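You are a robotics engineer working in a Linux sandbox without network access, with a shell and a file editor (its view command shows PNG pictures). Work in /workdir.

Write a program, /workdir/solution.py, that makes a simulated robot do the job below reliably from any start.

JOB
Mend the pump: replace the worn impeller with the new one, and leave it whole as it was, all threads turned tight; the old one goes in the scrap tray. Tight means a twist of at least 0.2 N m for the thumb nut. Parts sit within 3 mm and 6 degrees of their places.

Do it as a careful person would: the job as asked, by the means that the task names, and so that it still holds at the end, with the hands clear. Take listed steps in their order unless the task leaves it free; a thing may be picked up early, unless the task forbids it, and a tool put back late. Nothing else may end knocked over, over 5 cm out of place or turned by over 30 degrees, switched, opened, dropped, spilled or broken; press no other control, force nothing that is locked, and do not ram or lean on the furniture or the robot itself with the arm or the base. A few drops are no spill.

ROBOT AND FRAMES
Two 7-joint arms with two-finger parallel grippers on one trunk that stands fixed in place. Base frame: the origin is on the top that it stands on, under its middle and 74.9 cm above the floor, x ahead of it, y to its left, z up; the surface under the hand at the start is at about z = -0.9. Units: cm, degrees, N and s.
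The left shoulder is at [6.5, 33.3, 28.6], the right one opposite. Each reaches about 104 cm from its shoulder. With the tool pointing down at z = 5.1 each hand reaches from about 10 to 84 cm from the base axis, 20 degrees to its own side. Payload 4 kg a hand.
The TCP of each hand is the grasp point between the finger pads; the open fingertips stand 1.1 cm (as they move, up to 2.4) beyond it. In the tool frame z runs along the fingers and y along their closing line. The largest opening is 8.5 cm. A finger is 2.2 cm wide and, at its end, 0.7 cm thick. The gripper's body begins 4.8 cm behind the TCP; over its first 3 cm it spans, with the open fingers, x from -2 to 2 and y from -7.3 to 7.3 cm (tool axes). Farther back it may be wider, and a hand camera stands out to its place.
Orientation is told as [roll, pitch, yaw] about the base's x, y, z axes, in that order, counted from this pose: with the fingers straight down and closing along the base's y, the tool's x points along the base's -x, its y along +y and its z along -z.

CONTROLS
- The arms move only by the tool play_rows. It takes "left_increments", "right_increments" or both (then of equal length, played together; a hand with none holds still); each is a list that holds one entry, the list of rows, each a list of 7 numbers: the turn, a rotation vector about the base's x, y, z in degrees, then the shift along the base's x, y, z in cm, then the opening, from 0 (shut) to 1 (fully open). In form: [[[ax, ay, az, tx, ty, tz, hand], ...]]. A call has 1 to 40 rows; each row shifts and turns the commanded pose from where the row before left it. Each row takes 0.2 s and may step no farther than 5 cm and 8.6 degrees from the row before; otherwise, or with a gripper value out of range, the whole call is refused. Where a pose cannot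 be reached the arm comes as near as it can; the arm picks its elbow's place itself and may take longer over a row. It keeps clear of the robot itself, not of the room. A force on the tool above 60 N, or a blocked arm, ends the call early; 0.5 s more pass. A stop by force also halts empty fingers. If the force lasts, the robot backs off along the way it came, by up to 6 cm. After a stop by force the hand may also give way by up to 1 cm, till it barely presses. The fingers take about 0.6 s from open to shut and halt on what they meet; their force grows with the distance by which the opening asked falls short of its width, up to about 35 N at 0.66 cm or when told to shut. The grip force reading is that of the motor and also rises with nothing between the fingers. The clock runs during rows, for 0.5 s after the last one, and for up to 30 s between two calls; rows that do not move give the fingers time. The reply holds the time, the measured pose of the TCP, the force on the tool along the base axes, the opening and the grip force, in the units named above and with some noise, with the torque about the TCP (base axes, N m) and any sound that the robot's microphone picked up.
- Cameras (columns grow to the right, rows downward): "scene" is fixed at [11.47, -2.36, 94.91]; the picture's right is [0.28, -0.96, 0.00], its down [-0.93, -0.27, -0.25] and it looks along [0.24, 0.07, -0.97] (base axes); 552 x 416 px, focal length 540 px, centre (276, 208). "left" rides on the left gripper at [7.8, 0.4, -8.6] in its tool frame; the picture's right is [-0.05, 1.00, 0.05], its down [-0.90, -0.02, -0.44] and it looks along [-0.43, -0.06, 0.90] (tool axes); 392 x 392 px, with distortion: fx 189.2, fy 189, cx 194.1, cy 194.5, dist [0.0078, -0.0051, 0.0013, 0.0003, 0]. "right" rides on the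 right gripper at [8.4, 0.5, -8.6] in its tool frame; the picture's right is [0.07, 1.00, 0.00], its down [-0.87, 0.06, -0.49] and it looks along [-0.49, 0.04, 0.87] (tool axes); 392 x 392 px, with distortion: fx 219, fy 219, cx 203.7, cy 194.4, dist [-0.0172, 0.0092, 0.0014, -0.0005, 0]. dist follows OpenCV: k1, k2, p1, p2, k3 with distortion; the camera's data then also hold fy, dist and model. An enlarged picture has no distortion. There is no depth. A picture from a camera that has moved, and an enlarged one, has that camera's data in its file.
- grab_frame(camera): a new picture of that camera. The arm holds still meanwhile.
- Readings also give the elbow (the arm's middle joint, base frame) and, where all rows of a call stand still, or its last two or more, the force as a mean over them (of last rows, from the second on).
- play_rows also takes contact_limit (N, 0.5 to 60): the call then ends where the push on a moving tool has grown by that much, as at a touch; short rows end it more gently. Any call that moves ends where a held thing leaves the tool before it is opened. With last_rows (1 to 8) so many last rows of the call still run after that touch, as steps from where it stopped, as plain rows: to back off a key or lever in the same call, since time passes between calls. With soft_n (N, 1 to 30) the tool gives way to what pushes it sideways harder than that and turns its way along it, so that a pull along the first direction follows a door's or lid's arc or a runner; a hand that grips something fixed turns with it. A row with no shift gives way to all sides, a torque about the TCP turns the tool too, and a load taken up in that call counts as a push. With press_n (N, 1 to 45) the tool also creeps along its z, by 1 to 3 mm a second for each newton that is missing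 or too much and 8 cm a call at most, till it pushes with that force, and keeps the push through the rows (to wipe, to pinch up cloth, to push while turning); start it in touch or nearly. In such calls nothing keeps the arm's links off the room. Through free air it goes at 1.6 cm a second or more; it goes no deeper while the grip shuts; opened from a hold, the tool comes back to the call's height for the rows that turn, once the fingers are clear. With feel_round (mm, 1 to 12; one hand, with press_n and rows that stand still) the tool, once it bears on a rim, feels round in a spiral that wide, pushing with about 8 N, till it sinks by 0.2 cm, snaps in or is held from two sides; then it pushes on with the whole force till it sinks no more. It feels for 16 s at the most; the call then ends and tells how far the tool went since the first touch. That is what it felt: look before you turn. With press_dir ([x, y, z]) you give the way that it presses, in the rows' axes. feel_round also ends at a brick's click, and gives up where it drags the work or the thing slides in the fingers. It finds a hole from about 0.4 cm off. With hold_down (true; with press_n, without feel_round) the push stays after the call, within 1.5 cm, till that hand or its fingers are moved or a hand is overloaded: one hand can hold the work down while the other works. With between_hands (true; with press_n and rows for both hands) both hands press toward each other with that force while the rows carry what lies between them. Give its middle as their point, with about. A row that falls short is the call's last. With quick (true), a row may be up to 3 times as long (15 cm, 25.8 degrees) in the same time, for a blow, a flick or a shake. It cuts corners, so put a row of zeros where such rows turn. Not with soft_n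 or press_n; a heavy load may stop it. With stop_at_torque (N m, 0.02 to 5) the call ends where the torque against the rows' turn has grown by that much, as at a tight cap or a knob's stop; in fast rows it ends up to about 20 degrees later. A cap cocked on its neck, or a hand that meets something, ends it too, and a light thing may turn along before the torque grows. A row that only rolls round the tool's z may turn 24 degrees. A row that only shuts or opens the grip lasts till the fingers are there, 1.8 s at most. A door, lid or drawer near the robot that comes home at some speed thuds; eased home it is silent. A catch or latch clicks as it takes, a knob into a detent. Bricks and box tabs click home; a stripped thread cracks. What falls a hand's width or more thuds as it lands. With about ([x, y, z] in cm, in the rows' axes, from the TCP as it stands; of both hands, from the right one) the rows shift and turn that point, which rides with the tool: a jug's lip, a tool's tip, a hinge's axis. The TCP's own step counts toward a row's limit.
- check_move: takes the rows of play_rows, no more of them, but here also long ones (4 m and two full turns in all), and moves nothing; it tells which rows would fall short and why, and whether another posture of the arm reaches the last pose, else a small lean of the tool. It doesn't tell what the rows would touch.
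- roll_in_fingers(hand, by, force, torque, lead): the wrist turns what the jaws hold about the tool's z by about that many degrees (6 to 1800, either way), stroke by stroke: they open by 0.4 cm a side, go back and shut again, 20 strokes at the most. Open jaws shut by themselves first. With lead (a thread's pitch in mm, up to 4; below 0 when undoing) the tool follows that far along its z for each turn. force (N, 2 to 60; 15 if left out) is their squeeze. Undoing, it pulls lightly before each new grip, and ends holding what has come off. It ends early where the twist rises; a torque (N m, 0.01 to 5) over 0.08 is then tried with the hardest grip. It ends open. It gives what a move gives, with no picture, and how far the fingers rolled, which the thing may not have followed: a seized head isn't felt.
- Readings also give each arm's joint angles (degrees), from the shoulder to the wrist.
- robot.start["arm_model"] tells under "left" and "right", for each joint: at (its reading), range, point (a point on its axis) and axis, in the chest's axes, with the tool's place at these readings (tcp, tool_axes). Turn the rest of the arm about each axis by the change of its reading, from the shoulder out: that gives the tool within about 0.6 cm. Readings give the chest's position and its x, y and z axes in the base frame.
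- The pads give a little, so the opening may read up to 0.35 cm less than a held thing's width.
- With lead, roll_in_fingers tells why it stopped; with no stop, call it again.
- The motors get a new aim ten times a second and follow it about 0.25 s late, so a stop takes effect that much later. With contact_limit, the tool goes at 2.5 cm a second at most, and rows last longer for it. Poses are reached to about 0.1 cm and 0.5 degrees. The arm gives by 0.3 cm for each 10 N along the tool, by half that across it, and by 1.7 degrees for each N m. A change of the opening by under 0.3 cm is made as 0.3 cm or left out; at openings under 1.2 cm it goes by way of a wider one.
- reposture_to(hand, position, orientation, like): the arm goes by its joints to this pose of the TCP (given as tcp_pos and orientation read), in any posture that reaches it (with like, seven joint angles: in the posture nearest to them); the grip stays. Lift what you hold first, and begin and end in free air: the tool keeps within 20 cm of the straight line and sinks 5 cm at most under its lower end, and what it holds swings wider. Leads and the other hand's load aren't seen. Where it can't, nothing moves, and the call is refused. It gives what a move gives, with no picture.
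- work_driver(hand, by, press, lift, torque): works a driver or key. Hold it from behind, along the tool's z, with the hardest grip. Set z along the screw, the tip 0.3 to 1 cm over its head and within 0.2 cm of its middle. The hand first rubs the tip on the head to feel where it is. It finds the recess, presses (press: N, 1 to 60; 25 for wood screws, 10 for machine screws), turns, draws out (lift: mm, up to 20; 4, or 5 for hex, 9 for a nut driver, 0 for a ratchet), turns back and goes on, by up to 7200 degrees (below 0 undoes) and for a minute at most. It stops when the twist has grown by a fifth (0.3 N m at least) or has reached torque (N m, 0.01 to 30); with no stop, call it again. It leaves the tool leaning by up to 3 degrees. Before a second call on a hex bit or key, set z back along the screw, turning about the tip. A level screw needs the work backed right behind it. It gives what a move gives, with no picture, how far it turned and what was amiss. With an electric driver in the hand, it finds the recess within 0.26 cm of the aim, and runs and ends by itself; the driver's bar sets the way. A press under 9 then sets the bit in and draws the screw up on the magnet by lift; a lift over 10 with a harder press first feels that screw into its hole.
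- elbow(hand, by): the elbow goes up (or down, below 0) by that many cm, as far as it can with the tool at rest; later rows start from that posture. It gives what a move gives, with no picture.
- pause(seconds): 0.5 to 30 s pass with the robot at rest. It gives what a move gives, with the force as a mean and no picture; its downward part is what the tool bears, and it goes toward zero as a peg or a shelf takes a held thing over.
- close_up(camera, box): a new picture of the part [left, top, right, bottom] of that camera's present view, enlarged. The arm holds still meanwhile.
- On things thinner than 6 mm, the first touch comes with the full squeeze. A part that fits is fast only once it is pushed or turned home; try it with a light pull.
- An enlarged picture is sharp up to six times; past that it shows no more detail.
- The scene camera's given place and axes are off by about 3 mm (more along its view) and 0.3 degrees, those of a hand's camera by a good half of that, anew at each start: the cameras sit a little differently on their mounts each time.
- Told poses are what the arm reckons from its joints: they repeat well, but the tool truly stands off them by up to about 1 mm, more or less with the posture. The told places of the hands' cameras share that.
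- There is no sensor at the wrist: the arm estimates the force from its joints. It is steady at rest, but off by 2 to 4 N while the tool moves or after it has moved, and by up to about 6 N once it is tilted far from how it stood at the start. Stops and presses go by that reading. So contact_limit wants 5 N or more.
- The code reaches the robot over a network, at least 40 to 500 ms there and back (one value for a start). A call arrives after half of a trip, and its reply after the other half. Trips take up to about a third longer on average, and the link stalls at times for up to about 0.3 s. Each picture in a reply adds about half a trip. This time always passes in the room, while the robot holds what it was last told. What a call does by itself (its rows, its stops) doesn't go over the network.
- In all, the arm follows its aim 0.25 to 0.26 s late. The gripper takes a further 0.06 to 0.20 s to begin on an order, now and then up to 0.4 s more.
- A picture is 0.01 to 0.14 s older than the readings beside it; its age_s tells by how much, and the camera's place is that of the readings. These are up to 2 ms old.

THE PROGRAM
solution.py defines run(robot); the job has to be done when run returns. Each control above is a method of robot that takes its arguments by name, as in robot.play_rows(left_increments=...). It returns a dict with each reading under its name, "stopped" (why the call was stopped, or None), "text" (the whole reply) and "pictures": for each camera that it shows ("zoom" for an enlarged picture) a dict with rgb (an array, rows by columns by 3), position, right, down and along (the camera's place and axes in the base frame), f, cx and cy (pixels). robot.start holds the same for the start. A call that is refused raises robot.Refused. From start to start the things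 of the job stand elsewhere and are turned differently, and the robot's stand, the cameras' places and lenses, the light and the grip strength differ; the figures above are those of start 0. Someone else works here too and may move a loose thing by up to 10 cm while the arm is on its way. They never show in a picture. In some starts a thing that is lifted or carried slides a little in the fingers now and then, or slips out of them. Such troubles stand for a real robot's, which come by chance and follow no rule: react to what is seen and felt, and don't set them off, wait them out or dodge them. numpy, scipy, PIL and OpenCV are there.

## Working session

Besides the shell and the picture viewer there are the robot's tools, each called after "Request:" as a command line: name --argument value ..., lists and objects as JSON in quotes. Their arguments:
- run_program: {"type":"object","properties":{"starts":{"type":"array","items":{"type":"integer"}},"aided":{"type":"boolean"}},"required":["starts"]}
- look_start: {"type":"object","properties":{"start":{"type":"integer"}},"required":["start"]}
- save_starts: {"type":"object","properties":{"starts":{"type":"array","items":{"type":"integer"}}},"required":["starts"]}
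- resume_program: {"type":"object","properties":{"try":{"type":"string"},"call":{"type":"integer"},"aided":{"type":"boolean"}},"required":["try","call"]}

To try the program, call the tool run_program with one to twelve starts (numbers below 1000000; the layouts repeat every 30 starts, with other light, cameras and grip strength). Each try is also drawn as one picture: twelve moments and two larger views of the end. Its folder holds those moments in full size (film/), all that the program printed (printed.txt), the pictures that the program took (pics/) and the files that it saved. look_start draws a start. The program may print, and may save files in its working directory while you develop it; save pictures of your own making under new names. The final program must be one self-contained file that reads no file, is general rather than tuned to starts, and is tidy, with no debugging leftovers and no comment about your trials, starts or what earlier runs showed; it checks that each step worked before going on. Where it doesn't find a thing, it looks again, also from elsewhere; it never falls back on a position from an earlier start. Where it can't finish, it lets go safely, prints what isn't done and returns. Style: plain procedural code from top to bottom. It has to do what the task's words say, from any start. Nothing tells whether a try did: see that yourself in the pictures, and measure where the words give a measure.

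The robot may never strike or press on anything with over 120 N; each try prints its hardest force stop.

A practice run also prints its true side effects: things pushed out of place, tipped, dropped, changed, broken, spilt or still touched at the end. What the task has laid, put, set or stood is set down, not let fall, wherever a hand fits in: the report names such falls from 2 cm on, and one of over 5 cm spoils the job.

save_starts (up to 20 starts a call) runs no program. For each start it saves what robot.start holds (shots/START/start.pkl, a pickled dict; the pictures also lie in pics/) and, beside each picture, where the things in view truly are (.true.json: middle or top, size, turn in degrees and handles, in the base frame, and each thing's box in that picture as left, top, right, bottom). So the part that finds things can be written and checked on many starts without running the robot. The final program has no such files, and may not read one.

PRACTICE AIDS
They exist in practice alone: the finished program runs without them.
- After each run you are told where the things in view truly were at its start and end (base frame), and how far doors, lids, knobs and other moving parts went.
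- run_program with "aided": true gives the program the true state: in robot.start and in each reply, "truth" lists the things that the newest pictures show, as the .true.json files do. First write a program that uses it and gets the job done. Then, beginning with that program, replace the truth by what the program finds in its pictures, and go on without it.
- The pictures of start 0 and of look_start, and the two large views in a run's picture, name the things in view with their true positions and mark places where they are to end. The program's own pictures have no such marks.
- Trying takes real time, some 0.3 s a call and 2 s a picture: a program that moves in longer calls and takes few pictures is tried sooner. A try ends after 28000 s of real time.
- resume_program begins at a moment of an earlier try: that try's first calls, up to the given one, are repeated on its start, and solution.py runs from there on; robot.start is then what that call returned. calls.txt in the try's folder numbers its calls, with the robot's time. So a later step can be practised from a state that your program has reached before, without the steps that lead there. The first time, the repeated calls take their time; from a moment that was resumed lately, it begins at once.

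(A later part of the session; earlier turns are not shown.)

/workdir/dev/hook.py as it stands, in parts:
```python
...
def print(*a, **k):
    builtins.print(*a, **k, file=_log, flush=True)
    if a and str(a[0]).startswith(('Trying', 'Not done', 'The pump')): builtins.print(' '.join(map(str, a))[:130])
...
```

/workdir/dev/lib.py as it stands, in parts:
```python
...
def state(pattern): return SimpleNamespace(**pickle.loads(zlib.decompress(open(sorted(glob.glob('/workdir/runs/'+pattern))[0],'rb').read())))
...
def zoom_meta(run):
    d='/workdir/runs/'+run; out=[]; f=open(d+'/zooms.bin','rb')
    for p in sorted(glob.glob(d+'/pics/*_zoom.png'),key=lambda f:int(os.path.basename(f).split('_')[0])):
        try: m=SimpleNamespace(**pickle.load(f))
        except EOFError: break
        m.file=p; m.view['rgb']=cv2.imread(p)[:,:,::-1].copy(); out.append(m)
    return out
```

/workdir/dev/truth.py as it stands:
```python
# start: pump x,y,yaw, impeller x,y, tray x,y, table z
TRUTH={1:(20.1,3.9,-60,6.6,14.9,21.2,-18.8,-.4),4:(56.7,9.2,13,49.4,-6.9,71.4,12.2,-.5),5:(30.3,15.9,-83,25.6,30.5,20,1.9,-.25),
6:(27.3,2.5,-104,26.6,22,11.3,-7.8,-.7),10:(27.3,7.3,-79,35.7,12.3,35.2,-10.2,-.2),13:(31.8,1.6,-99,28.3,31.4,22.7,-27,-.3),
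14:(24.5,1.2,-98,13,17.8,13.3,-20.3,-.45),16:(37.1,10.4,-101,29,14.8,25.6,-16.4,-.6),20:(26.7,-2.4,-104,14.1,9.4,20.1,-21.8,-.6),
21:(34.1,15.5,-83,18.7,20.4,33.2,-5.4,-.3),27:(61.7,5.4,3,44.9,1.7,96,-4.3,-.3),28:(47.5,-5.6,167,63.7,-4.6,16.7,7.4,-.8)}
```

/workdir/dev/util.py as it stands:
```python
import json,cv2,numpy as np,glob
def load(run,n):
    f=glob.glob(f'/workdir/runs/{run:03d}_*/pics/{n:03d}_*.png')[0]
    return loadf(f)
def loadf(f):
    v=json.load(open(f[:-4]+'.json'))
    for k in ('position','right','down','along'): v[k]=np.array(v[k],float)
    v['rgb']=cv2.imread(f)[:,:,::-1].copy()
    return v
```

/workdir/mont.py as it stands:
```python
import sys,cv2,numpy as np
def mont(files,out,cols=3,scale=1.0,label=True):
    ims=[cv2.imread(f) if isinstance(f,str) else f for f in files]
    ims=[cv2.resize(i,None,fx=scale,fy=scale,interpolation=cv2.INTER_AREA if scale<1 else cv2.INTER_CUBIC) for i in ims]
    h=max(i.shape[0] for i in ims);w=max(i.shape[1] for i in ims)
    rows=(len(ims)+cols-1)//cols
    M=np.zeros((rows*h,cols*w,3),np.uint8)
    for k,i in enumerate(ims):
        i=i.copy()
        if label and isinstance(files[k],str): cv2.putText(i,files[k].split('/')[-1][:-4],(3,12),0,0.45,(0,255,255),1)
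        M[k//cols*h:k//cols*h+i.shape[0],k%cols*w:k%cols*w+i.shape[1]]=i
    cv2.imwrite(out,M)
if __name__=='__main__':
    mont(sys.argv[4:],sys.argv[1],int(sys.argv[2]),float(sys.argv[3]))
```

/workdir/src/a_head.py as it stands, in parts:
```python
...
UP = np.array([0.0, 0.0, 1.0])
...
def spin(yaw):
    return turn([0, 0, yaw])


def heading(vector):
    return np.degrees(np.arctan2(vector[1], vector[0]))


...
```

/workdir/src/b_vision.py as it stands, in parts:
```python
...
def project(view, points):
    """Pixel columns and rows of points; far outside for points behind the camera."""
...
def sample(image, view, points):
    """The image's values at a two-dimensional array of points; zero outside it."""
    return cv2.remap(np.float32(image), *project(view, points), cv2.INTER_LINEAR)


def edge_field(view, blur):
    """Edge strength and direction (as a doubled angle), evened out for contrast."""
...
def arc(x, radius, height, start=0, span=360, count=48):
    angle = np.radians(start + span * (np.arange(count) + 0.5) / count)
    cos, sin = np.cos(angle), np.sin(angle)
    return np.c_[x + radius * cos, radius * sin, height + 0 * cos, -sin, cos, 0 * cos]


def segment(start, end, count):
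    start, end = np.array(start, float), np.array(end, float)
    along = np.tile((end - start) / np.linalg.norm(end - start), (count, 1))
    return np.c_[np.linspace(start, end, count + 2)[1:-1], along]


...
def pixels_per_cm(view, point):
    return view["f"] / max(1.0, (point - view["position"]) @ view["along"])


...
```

Request:
run_program --starts '[91,94,95,96,118,119]'

```text
start 91: the program ran to its end; ended at 439 s after 135 calls; force stops 0; side effects: none; picture: runs/031_start91/film.png
truly, at the start (base frame, cm): impeller middle [6.6, 14.9, 0.7], turned 154.0 degrees; inlet ring middle [20.1, 3.9, 8.5], turned -60.0 degrees; pump cover middle [20.1, 3.9, 11.2], turned -60.0 degrees; thumb nut middle [16.9, 9.4, 9.6], turned -147.0 degrees; thumb nut middle [23.4, -1.7, 9.7], turned 120.0 degrees; scrap top [21.2, -18.8, 0.0], turned -47.0 degrees; hair mousse can middle [33.7, 42.4, 9.0], turned 18.0 degrees; leaflet middle [45.5, 9.9, 12.0], turned -73.0 degrees; scrap tray middle [21.2, -18.8, 1.0], turned -47.0 degrees
truly, at the end (base frame, cm): impeller middle [6.6, 14.9, 0.7], turned 154.0 degrees; pump cover middle [20.1, 3.9, 11.2], turned -60.0 degrees; thumb nut middle [16.9, 9.4, 9.6], turned -147.0 degrees; thumb nut middle [23.4, -1.7, 9.7], turned 120.0 degrees; scrap top [21.2, -18.8, 0.0], turned -47.0 degrees; hair mousse can middle [33.7, 42.4, 9.0], turned 18.0 degrees; leaflet middle [45.5, 9.9, 12.0], turned -73.0 degrees; silk wash bottle middle [34.2, -42.3, 11.0], turned -126.0 degrees

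start 94: the program ran to its end; ended at 278 s after 99 calls; force stops 0; side effects: none; picture: runs/031_start94/film.png
truly, at the start (base frame, cm): impeller middle [49.4, -6.9, 0.7], turned 96.0 degrees; inlet ring middle [56.7, 9.2, 9.2], turned 13.0 degrees; pump cover middle [56.7, 9.2, 12.1], turned 13.0 degrees; thumb nut middle [50.0, 7.7, 10.4], turned 13.0 degrees; thumb nut middle [63.5, 10.7, 10.5], turned -179.0 degrees; scrap top [71.4, 12.2, -0.1], turned 0.0 degrees; leaflet middle [41.6, 30.6, 12.3], turned 33.0 degrees
truly, at the end (base frame, cm): impeller middle [49.4, -6.9, 0.7], turned 96.0 degrees; inlet ring middle [56.7, 9.2, 9.2], turned 13.0 degrees; pump cover middle [56.7, 9.2, 12.1], turned 13.0 degrees; thumb nut middle [50.0, 7.7, 10.4], turned 13.0 degrees; thumb nut middle [63.5, 10.7, 10.5], turned -179.0 degrees; scrap top [71.4, 12.2, -0.1], turned 0.0 degrees; scrap tray middle [71.4, 12.2, 0.9], turned 0.0 degrees; leaflet middle [41.6, 30.6, 12.3], turned 33.0 degrees; washing powder box middle [91.5, -11.6, 11.3], turned 5.0 degrees

start 95: the program ran to its end; ended at 474 s after 138 calls; force stops 0; side effects: none; picture: runs/031_start95/film.png
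truly, at the start (base frame, cm): impeller middle [25.6, 30.4, 0.9], turned 173.0 degrees; inlet ring middle [30.3, 15.9, 8.6], turned -83.0 degrees; pump cover middle [30.3, 15.9, 11.3], turned -83.0 degrees; thumb nut middle [29.6, 22.3, 9.8], turned 46.0 degrees; thumb nut middle [31.1, 9.5, 9.7], turned -83.0 degrees; scrap top [20.0, 1.9, 0.1], turned 37.0 degrees; leaflet middle [62.3, 14.0, 13.4], turned -94.0 degrees; laundry detergent middle [34.1, -27.2, 14.0], turned -9.0 degrees; scrap tray middle [20.0, 1.9, 1.1], turned 37.0 degrees
truly, at the end (base frame, cm): impeller middle [25.6, 30.4, 0.9], turned 173.0 degrees; inlet ring middle [30.3, 15.9, 8.6], turned -83.0 degrees; pump cover middle [30.3, 15.9, 11.3], turned -83.0 degrees; thumb nut middle [29.6, 22.3, 9.8], turned 46.0 degrees; thumb nut middle [31.1, 9.5, 9.7], turned -83.0 degrees; scrap top [20.0, 1.9, 0.1], turned 37.0 degrees; laundry detergent middle [34.1, -27.2, 14.0], turned -9.0 degrees; leaflet middle [62.3, 14.0, 13.4], turned -94.0 degrees; scrap tray middle [20.0, 1.9, 1.1], turned 37.0 degrees

start 96: the program ran to its end; ended at 390 s after 115 calls; force stops 0; side effects: none; picture: runs/031_start96/film.png
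truly, at the start (base frame, cm): impeller middle [26.6, 22.0, 0.4], turned 100.0 degrees; inlet ring middle [27.3, 2.5, 8.3], turned -104.0 degrees; pump cover middle [27.3, 2.5, 11.1], turned -104.0 degrees; thumb nut middle [28.8, 8.8, 9.5], turned 64.0 degrees; thumb nut middle [25.8, -3.8, 9.5], turned -124.0 degrees; scrap top [11.3, -7.8, -0.3], turned -121.0 degrees; leaflet middle [57.3, -5.1, 11.5], turned -92.0 degrees; travel wash tube middle [38.8, -18.0, 6.3], turned -167.0 degrees; bathroom spray middle [53.6, -41.5, 12.8], turned 139.0 degrees
truly, at the end (base frame, cm): impeller middle [26.6, 22.0, 0.4], turned 100.0 degrees; inlet ring middle [27.3, 2.5, 8.3], turned -104.0 degrees; pump cover middle [27.3, 2.5, 11.1], turned -104.0 degrees; thumb nut middle [28.8, 8.8, 9.5], turned 64.0 degrees; thumb nut middle [25.8, -3.8, 9.5], turned -124.0 degrees; scrap top [11.3, -7.8, -0.3], turned -121.0 degrees; leaflet middle [57.3, -5.1, 11.5], turned -92.0 degrees; travel wash tube middle [38.8, -18.0, 6.3], turned -167.0 degrees

start 118: the program ran to its end; ended at 382 s after 119 calls; force stops 0; side effects: none; picture: runs/031_start118/film.png
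truly, at the start (base frame, cm): impeller middle [63.7, -4.6, 0.3], turned 98.0 degrees; inlet ring middle [47.5, -5.6, 8.1], turned 167.0 degrees; pump cover middle [47.5, -5.6, 10.9], turned 167.0 degrees; thumb nut middle [53.7, -7.0, 9.2], turned 167.0 degrees; thumb nut middle [41.2, -4.2, 9.3], turned 119.0 degrees; scrap top [16.7, 7.4, -0.4], turned 138.0 degrees; leaflet middle [42.2, -30.7, 13.3], turned -175.0 degrees
truly, at the end (base frame, cm): impeller middle [63.7, -4.6, 0.3], turned 98.0 degrees; inlet ring middle [47.5, -5.6, 8.1], turned 167.0 degrees; pump cover middle [47.5, -5.6, 10.9], turned 167.0 degrees; thumb nut middle [53.7, -7.0, 9.2], turned 167.0 degrees; thumb nut middle [41.2, -4.2, 9.3], turned 119.0 degrees; scrap top [16.7, 7.4, -0.4], turned 138.0 degrees; scrap tray middle [16.7, 7.4, 0.8], turned 138.0 degrees; leaflet middle [42.2, -30.7, 13.3], turned -175.0 degrees

start 119: the program ran to its end; ended at 387 s after 118 calls; force stops 0; side effects: none; picture: runs/031_start119/film.png
truly, at the start (base frame, cm): impeller middle [20.7, 3.7, 0.6], turned -62.0 degrees; inlet ring middle [32.7, -3.1, 8.4], turned -100.0 degrees; pump cover middle [32.7, -3.1, 11.2], turned -100.0 degrees; thumb nut middle [33.9, 3.3, 9.7], turned 157.0 degrees; thumb nut middle [31.6, -9.4, 9.6], turned 106.0 degrees; scrap top [27.6, -21.2, -0.2], turned -100.0 degrees; linen spray can middle [41.5, -42.2, 9.2], turned -81.0 degrees; leaflet middle [50.8, -13.0, 11.9], turned -101.0 degrees; small spray bottle middle [47.1, 25.1, 10.7], turned 77.0 degrees; scrap tray middle [27.6, -21.2, 0.9], turned -100.0 degrees
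truly, at the end (base frame, cm): impeller middle [20.7, 3.7, 0.6], turned -62.0 degrees; inlet ring middle [32.7, -3.1, 8.4], turned -100.0 degrees; pump cover middle [32.7, -3.1, 11.2], turned -100.0 degrees; thumb nut middle [33.9, 3.3, 9.7], turned 157.0 degrees; thumb nut middle [31.6, -9.4, 9.6], turned 106.0 degrees; scrap top [27.6, -21.2, -0.2], turned -100.0 degrees; small spray bottle middle [47.1, 25.1, 10.7], turned 77.0 degrees; leaflet middle [51.1, -13.2, 11.9], turned -101.0 degrees; linen spray can middle [41.5, -42.2, 9.2], turned -81.0 degrees
```

```bash
cd /workdir && for f in runs/031_*/log.txt; do echo "== $f"; cut -c1-520 $f | head -16; echo; done
```

```text
== runs/031_start118/log.txt
gggvvggggvgggggggvggvvvgvv

== runs/031_start119/log.txt
vgvv
SHORT left t114 25/42 at [34  3 30.] lean[17 29.] yaw44 goal [ 14 -15   7.] lean[26 45.] yaw-30 q[ 35  40 -14  61  -1 112  87.] other[ 28 -41  43.] | left joints allow a turn about the tool's z of: [110.0, -280.0] | left hand would fall short: row 1 (row 1: joint 6 at its end (1 is at the shoulder); short by 1.8 cm and 5.0 degrees; no clear posture reaches the last pose from here; it does with the tool turned by [-11.0, -9.0, 4.0] degrees about the base axes)
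Xvgvggggggvggvvvgvvggg

== runs/031_start91/log.txt
vgggvgvv
SHORT right t157 28/31 at [19 27 23.] lean[ 0 -0.] yaw-26 goal [18 27 23.] lean[0 0.] yaw-26 q[ 71  47 -16  52  12  83  70.] other[26 51 23.] | right hand out of reach, approached as far as the arm can: row 26 (row 26: the arm would meet the other arm; short by 1.3 cm and 0.0 degrees) right joints allow a turn about the tool's z of: [270.0, -120.0] | right hand would fall short: row 1 (row 1: the arm would meet the other arm; short by 1.3 cm and 1.0 degrees; no clear posture reaches the last pose from here; it does
Xvg
SHORT right t219 11/49 at [ 5 -4 14.] lean[-29  19.] yaw70 goal [29 32 11.] lean[ 19 -16.] yaw-92 q[  99   38   30  105  -25   79 -166.] other[24 48 43.] | right joints allow a turn about the tool's z of: [20.0, -360.0] | right hand would fall short: row 1 (row 1: the arm would meet the robot's body; short by 4.9 cm and 17.0 degrees; no clear posture reaches the last pose from here)
Xvgggvgv
SHORT left t346 28/31 at [  6 -16  11.] lean[10  2.] yaw102 goal [ -5 -16  11.] lean[10  2.] yaw102 q[ 87  43  -4  81   1  66 -12.] other[ 30 -33  43.] | left hand out of reach, approached as far as the arm can: row 35 (row 35: the arm would meet the other arm; short by 0.4 cm and 0.0 degrees) left joints allow a turn about the tool's z of: [0.0, 0.0] | left hand would fall short: row 1 (row 1: the arm would meet the other arm; short by 10.3 cm and 0.0 degrees; another posture of the arm reaches the last pose)
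Xgvgggv

== runs/031_start94/log.txt
ggggvgggvvvggvggvvgvvvg-vg

== runs/031_start95/log.txt
vvvggvv
SHORT left t151 28/37 at [32 -3 10.] lean[-40 -20.] yaw138 goal [ 22 -11   7.] lean[-46 -23.] yaw117 q[ -1  77 -85 145 -47 -74  66.] other[ 29 -41  43.] | left hand out of reach, approached as far as the arm can: row 30 (row 30: joint 4 at its end (1 is at the shoulder); short by 2.3 cm and 4.0 degrees) left joints allow a turn about the tool's z of: [130.0, -270.0] | left hand would fall short: row 1 (row 1: joint 4 at its end (1 is at the shoulder); short by 5.1 cm and 9.0 degrees; no clear posture reaches the la
Xgvggvggggvgvvggggg

== runs/031_start96/log.txt
vvvgggggvggggvvgv
SHORT right t267 23/25 at [ 5 18 22.] lean[0 0.] yaw-112 goal [ 3 18 22.] lean[0 0.] yaw-112 q[ 72  35 -34  80  20  71 -39.] other[36 22 43.] | right hand out of reach, approached as far as the arm can: row 32 (row 32: the arm would meet the other arm; short by 1.6 cm and 0.0 degrees) right joints allow a turn about the tool's z of: [170.0, 0.0] | right hand would fall short: row 1 (row 1: the arm would meet the other arm; short by 1.5 cm and 0.0 degrees; no clear posture reaches the last pose from here; it does wi
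Xgvgvvggv
```

```bash
cd /workdir && ls runs/030_start94/film | tail -4; python3 mont.py /tmp/a.png 3 0.62 $(for k in 94 119 96; do ls runs/030_start$k/film/* | tail -3 | head -1; done) $(for k in 94 119 96; do ls runs/030_start$k/film/* | tail -1; done); grep -o "arm was blocked.\{0,200\}" runs/030_start93/log.txt; grep -A12 "DROP worn" runs/030_start98/log.txt | cut -c1-250 | grep -v "^tile [0-9]* ([^)]*) [0-9.]* 0\(\.[0-4].\)\?; $"
```

```text
08_932s.png
09_1106s.png
10_1372s.png
11_1641s.png
arm was blocked (forearm on something outside); the commanded pose is now the measured one.
DROP worn impeller [ 34. -16.  17.] 1192
Trying to take off the worn impeller: the part slipped out of the fingers.

tile 0 (35.19 -16.20 1.42) 0.42 1.11; near (35.17 -16.20 1.36) 0.05 1.06; found astray (35.17 -16.20 0.15); 
worn impeller > table left (29.55) 38.00 t 1225; look astray (0.05 0.01) 0.96; learn (0.03 0.02 -0.00) 1.00 0.68; Trying to take off the worn impeller: the left arm fell short.
hold (-0.02 -0.08 -0.00) 0.35 | (0.11 -0.05 -0.45) 1.98 0.63 SLID; rests 0.27; look table (0.18 0.25) 0.90; 
worn impeller > tray right (5.26 0.25) 0.00 t 1285; look table (-0.06 0.01) 1.02; learn (0.05 -0.01 -0.00) 1.00 0.93; tray (34.50 -20.00) (34.00 -17.50); tray (34.00 -17.50) (34.00 -15.90); hold (0.03 -0.00 -0.00) 0.87 | (-0.02 -0.00 0.04) 0.57 0.96 
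new impeller > pump right (5.57 0.57) 0.00 t 1335; look table (0.01 0.02) 1.11; learn (0.04 -0.01 -0.01) 0.99 0.92; hold (0.01 -0.01 0.00) 0.87 | (0.04 -0.01 -0.10) 0.91 0.95 SLID; enter 2.96 of 3.38; seated 0.17  4.50; top 0.07; look pump (-0.04 0.0
cap > pump left (5.31 0.32) 0.00 t 1384; look table (0.01 0.05) 1.17; learn (0.02 -0.03 0.00) 1.00 1.07; 
DROP cap [55. 38.  8.] 1408
Trying to fit the cap: the part slipped out of the fingers.

tile 0 (53.36 34.63 0.44) 178.47 1.55; near (53.40 34.66 0.45) 179.25 1.34; found astray (53.40 34.65 1.25); 
```

View /tmp/a.png

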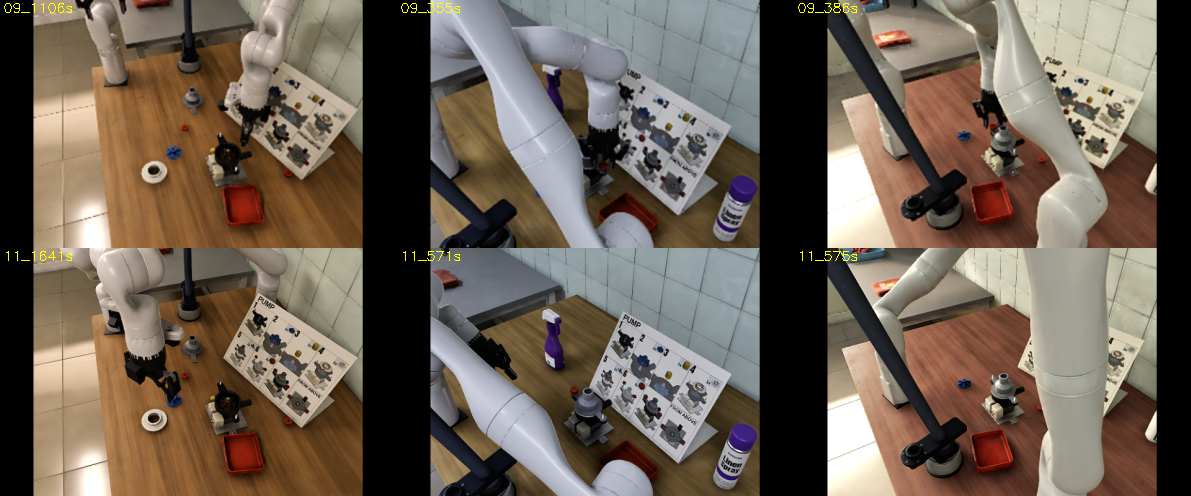

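```bash
cd /workdir && ls runs/030_start98/pics | grep -v "zoom\|json" | tail -8; python3 mont.py /tmp/a.png 4 0.6 $(ls runs/030_start98/pics/*.png | grep -v zoom | tail -6 | head -4) ; cat > /tmp/a.py <<'E'
exec(open('/workdir/dev/lib.py').read())
Z=zoom_meta('030_start94'); job=state('030_start94/state_*take_off_cap*')
c=[m for m in Z if 'views_of' in m.who and np.linalg.norm(m.point[:2]-job.pump[:2])<7 and m.t>930 and m.view['f']<900]
Z=zoom_meta('030_start117'); job2=state('030_start117/state_*take_off_cap*')
c2=[m for m in Z if 'views_of' in m.who and np.linalg.norm(m.point[:2]-job2.pump[:2])<7 and m.view['f']<900]
print(len(c),len(c2))
mont([m.file for m in c[:4]+c2[:8]],'/tmp/b.png',4,.85)
E
python3 /tmp/a.py
```

```text
019_right.png
020_scene.png
623_right.png
624_scene.png
627_right.png
628_scene.png
640_right.png
641_scene.png
4 16
```

View /tmp/a.png

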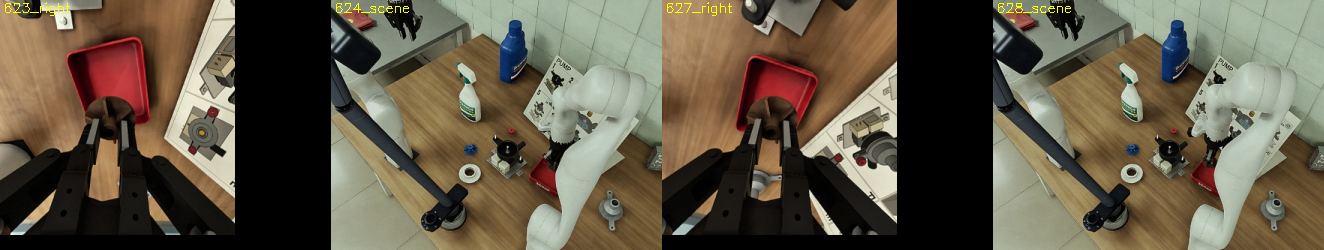

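View /tmp/b.png

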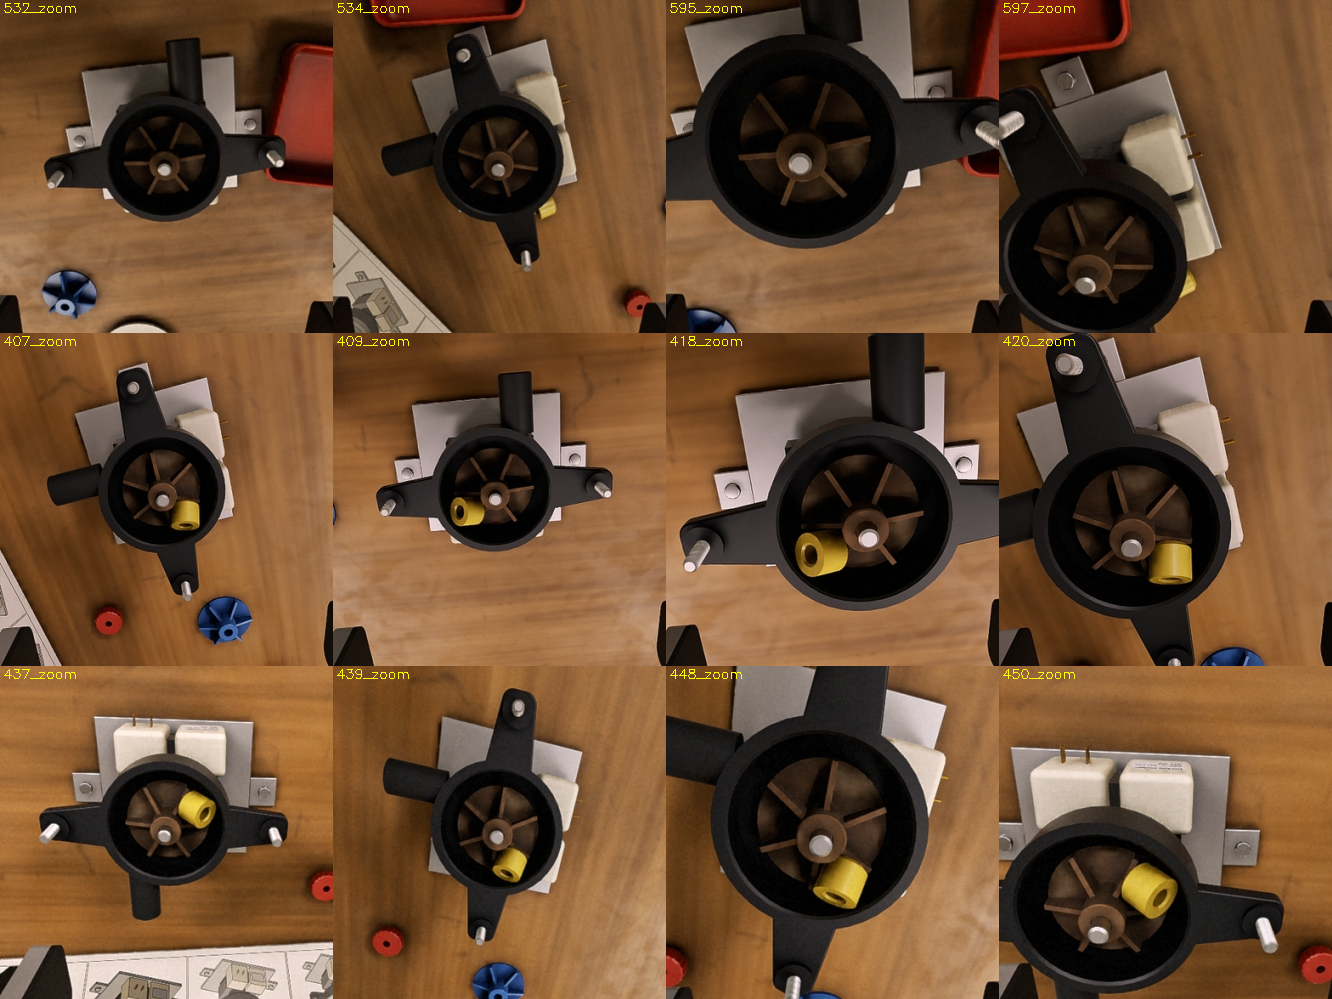

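```bash
cd /workdir
cat > /tmp/a.py <<'E'
exec(open('/workdir/dev/lib.py').read())
BOX=[((-5.5,5.5),(-5,5),(0,.3)),((-7.5,7.5),(-1.1,1.1),(0,.55)),((-3.6,3.6),(-4.6,-1.6),(0,4)),((-3,3),(-2,1.8),(0,4)),((-7.3,7.3),(-1.3,1.3),(7.9,8.7)),((.8,2.6),(2.8,7.1),(6.2,8))]
RING=[(3.3,3.95,6.2,8.45),(0,.4,9,9.9)]
def draw(v,job,size=440):
    k=size/v['rgb'].shape[0]; im=cv2.resize(np.uint8(255*(v['rgb'][:,:,::-1]/255)**.6),None,fx=k,fy=k,interpolation=cv2.INTER_CUBIC)
    def line(P,c):
        u,w=project(v,job.pump+job.scale*np.array(P)@job.pump_rot.T); cv2.polylines(im,[np.int32((np.c_[u,w]+.5)*k*8)],False,c,1,cv2.LINE_AA,3)
    for (x,y,z),c in zip(BOX,[(0,255,0),(0,255,255),(255,0,255),(255,255,0),(0,0,255),(255,128,0)]):
        for h in z[z[0]==0:]: line([(x[0],y[0],h),(x[1],y[0],h),(x[1],y[1],h),(x[0],y[1],h),(x[0],y[0],h)],c)
    for r0,r1,z0,z1 in RING:
        for h in (z0,z1): line(arc(0,r1,h,span=368)[:,:3],(255,255,255))
    line([(6.35,0,8.7),(6.35,0,10.3)],(0,255,0));line([(-6.35,0,8.7),(-6.35,0,10.3)],(0,255,0))
    return im
ims=[]
C=[]
for run,st in (('030_start117','take_off_cap'),('030_start94','take_off_cap'),('030_start111','take_off_cap'),('030_start95','take_off_cap')):
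    job=state(f'{run}/state_*{st}*')
    for m in zoom_meta(run):
        v=m.view; c=job.pump+4*UP; u,w=project(v,c); e=job.pump_rot.T@(v['position']-c)
        if 110<u<280 and 110<w<280 and 13<pixels_per_cm(v,c)<32 and m.t>500: C.append((np.degrees(np.arctan2(np.hypot(*e[:2]),e[2])),heading(e),v,job))
for az in range(-180,180,60):
    c=[x for x in C if az<=x[1]<az+60]
    if c: x=max(c,key=lambda x:x[0]); print(az,round(x[0])); ims.append(draw(x[2],x[3]))
mont(ims,'/tmp/a.png',3,1)
E
python3 /tmp/a.py
```

```text
-180 26
-120 31
-60 27
0 24
60 27
120 19
```

View /tmp/a.png

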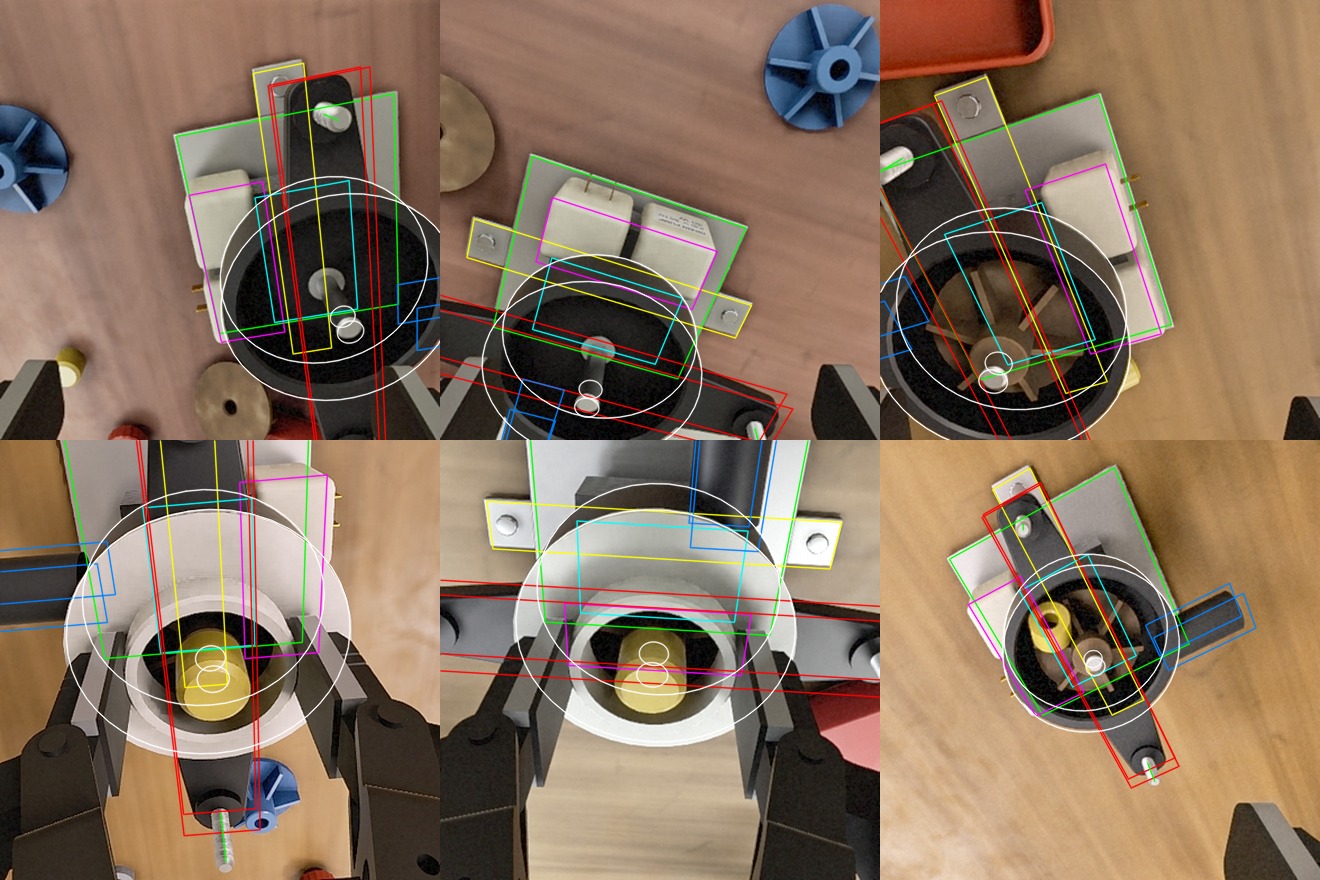

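```bash
cd /workdir && cat > /tmp/a.py <<'E'
exec(open('/workdir/dev/lib.py').read())
T={93:(37.0,-7.4,-179),97:(35.5,-14.2,-166),111:(33.2,-5.4,-117),94:(71.4,12.2,0),98:(34.3,-19.6,-88),92:(33.4,-12.2,-79),118:(16.7,7.4,138)}
ims=[]
for k,(x,y,yaw) in T.items():
    run=f'030_start{k}'; job=state(f'{run}/state_*take_off_cap*'); c=np.array([x,y,job.pump[2]])
    V=[m.view for m in zoom_meta(run) if (lambda u,w:20<u<370 and 20<w<370)(*project(m.view,c+2*UP)) and m.held is None and (k!=93 or m.t<1125)][:14]
    res=[]
    for ax in (0,1):
        best=[]
        for h in np.arange(1.8,4,.1):
            for a in np.arange(4.5,7.6,.05):
                s=0;n=0
                for sg in (1,-1):
                    L=segment([sg*a,-3.5,h],[sg*a,3.5,h],10); R=spin(yaw+90*ax); P=c+L[:,:3]@R.T
                    for v in V:
                        u,w=project(v,P); an=2*np.arctan2(w[-1]-w[0],u[-1]-u[0]); s+=(sample(edge_field(v,0),v,P[None])[0]@-np.array([np.cos(an),np.sin(an)])).mean()
                best.append((s/len(V)/2,a,h))
        res.append(np.round(max(best),2))
    print(k,len(V),round(job.scale,3),res,np.round([res[0][1]/job.scale,res[1][1]/job.scale],2))
    v=max(V,key=lambda v:-np.hypot(*(np.array(project(v,c))-196))-3*abs(pixels_per_cm(v,c)-21)); ims.append(v['rgb'][:,:,::-1])
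mont(ims[:4],'/tmp/a.png',4,.8)
E
python3 /tmp/a.py
```

```text
93 12 1.082 [array([0.38, 6.7 , 3.1 ]), array([0.21, 4.5 , 2.9 ])] [6.19 4.16]
97 14 1.097 [array([0.47, 6.85, 2.4 ]), array([0.27, 5.6 , 2.6 ])] [6.25 5.11]
111 14 1.147 [array([0.5 , 6.15, 2.9 ]), array([0.7, 4.8, 2.9])] [5.36 4.18]
94 11 1.097 [array([0.45, 5.75, 2.8 ]), array([0.55, 5.3 , 2.7 ])] [5.24 4.83]
98 14 1.072 [array([0.59, 6.75, 3.2 ]), array([0.49, 5.15, 3.3 ])] [6.3  4.81]
92 14 1.017 [array([0.36, 6.45, 2.7 ]), array([0.53, 5.6 , 1.9 ])] [6.34 5.51]
118 8 1.013 [array([0.31, 6.05, 3.1 ]), array([0.41, 4.9 , 3.1 ])] [5.97 4.84]
```

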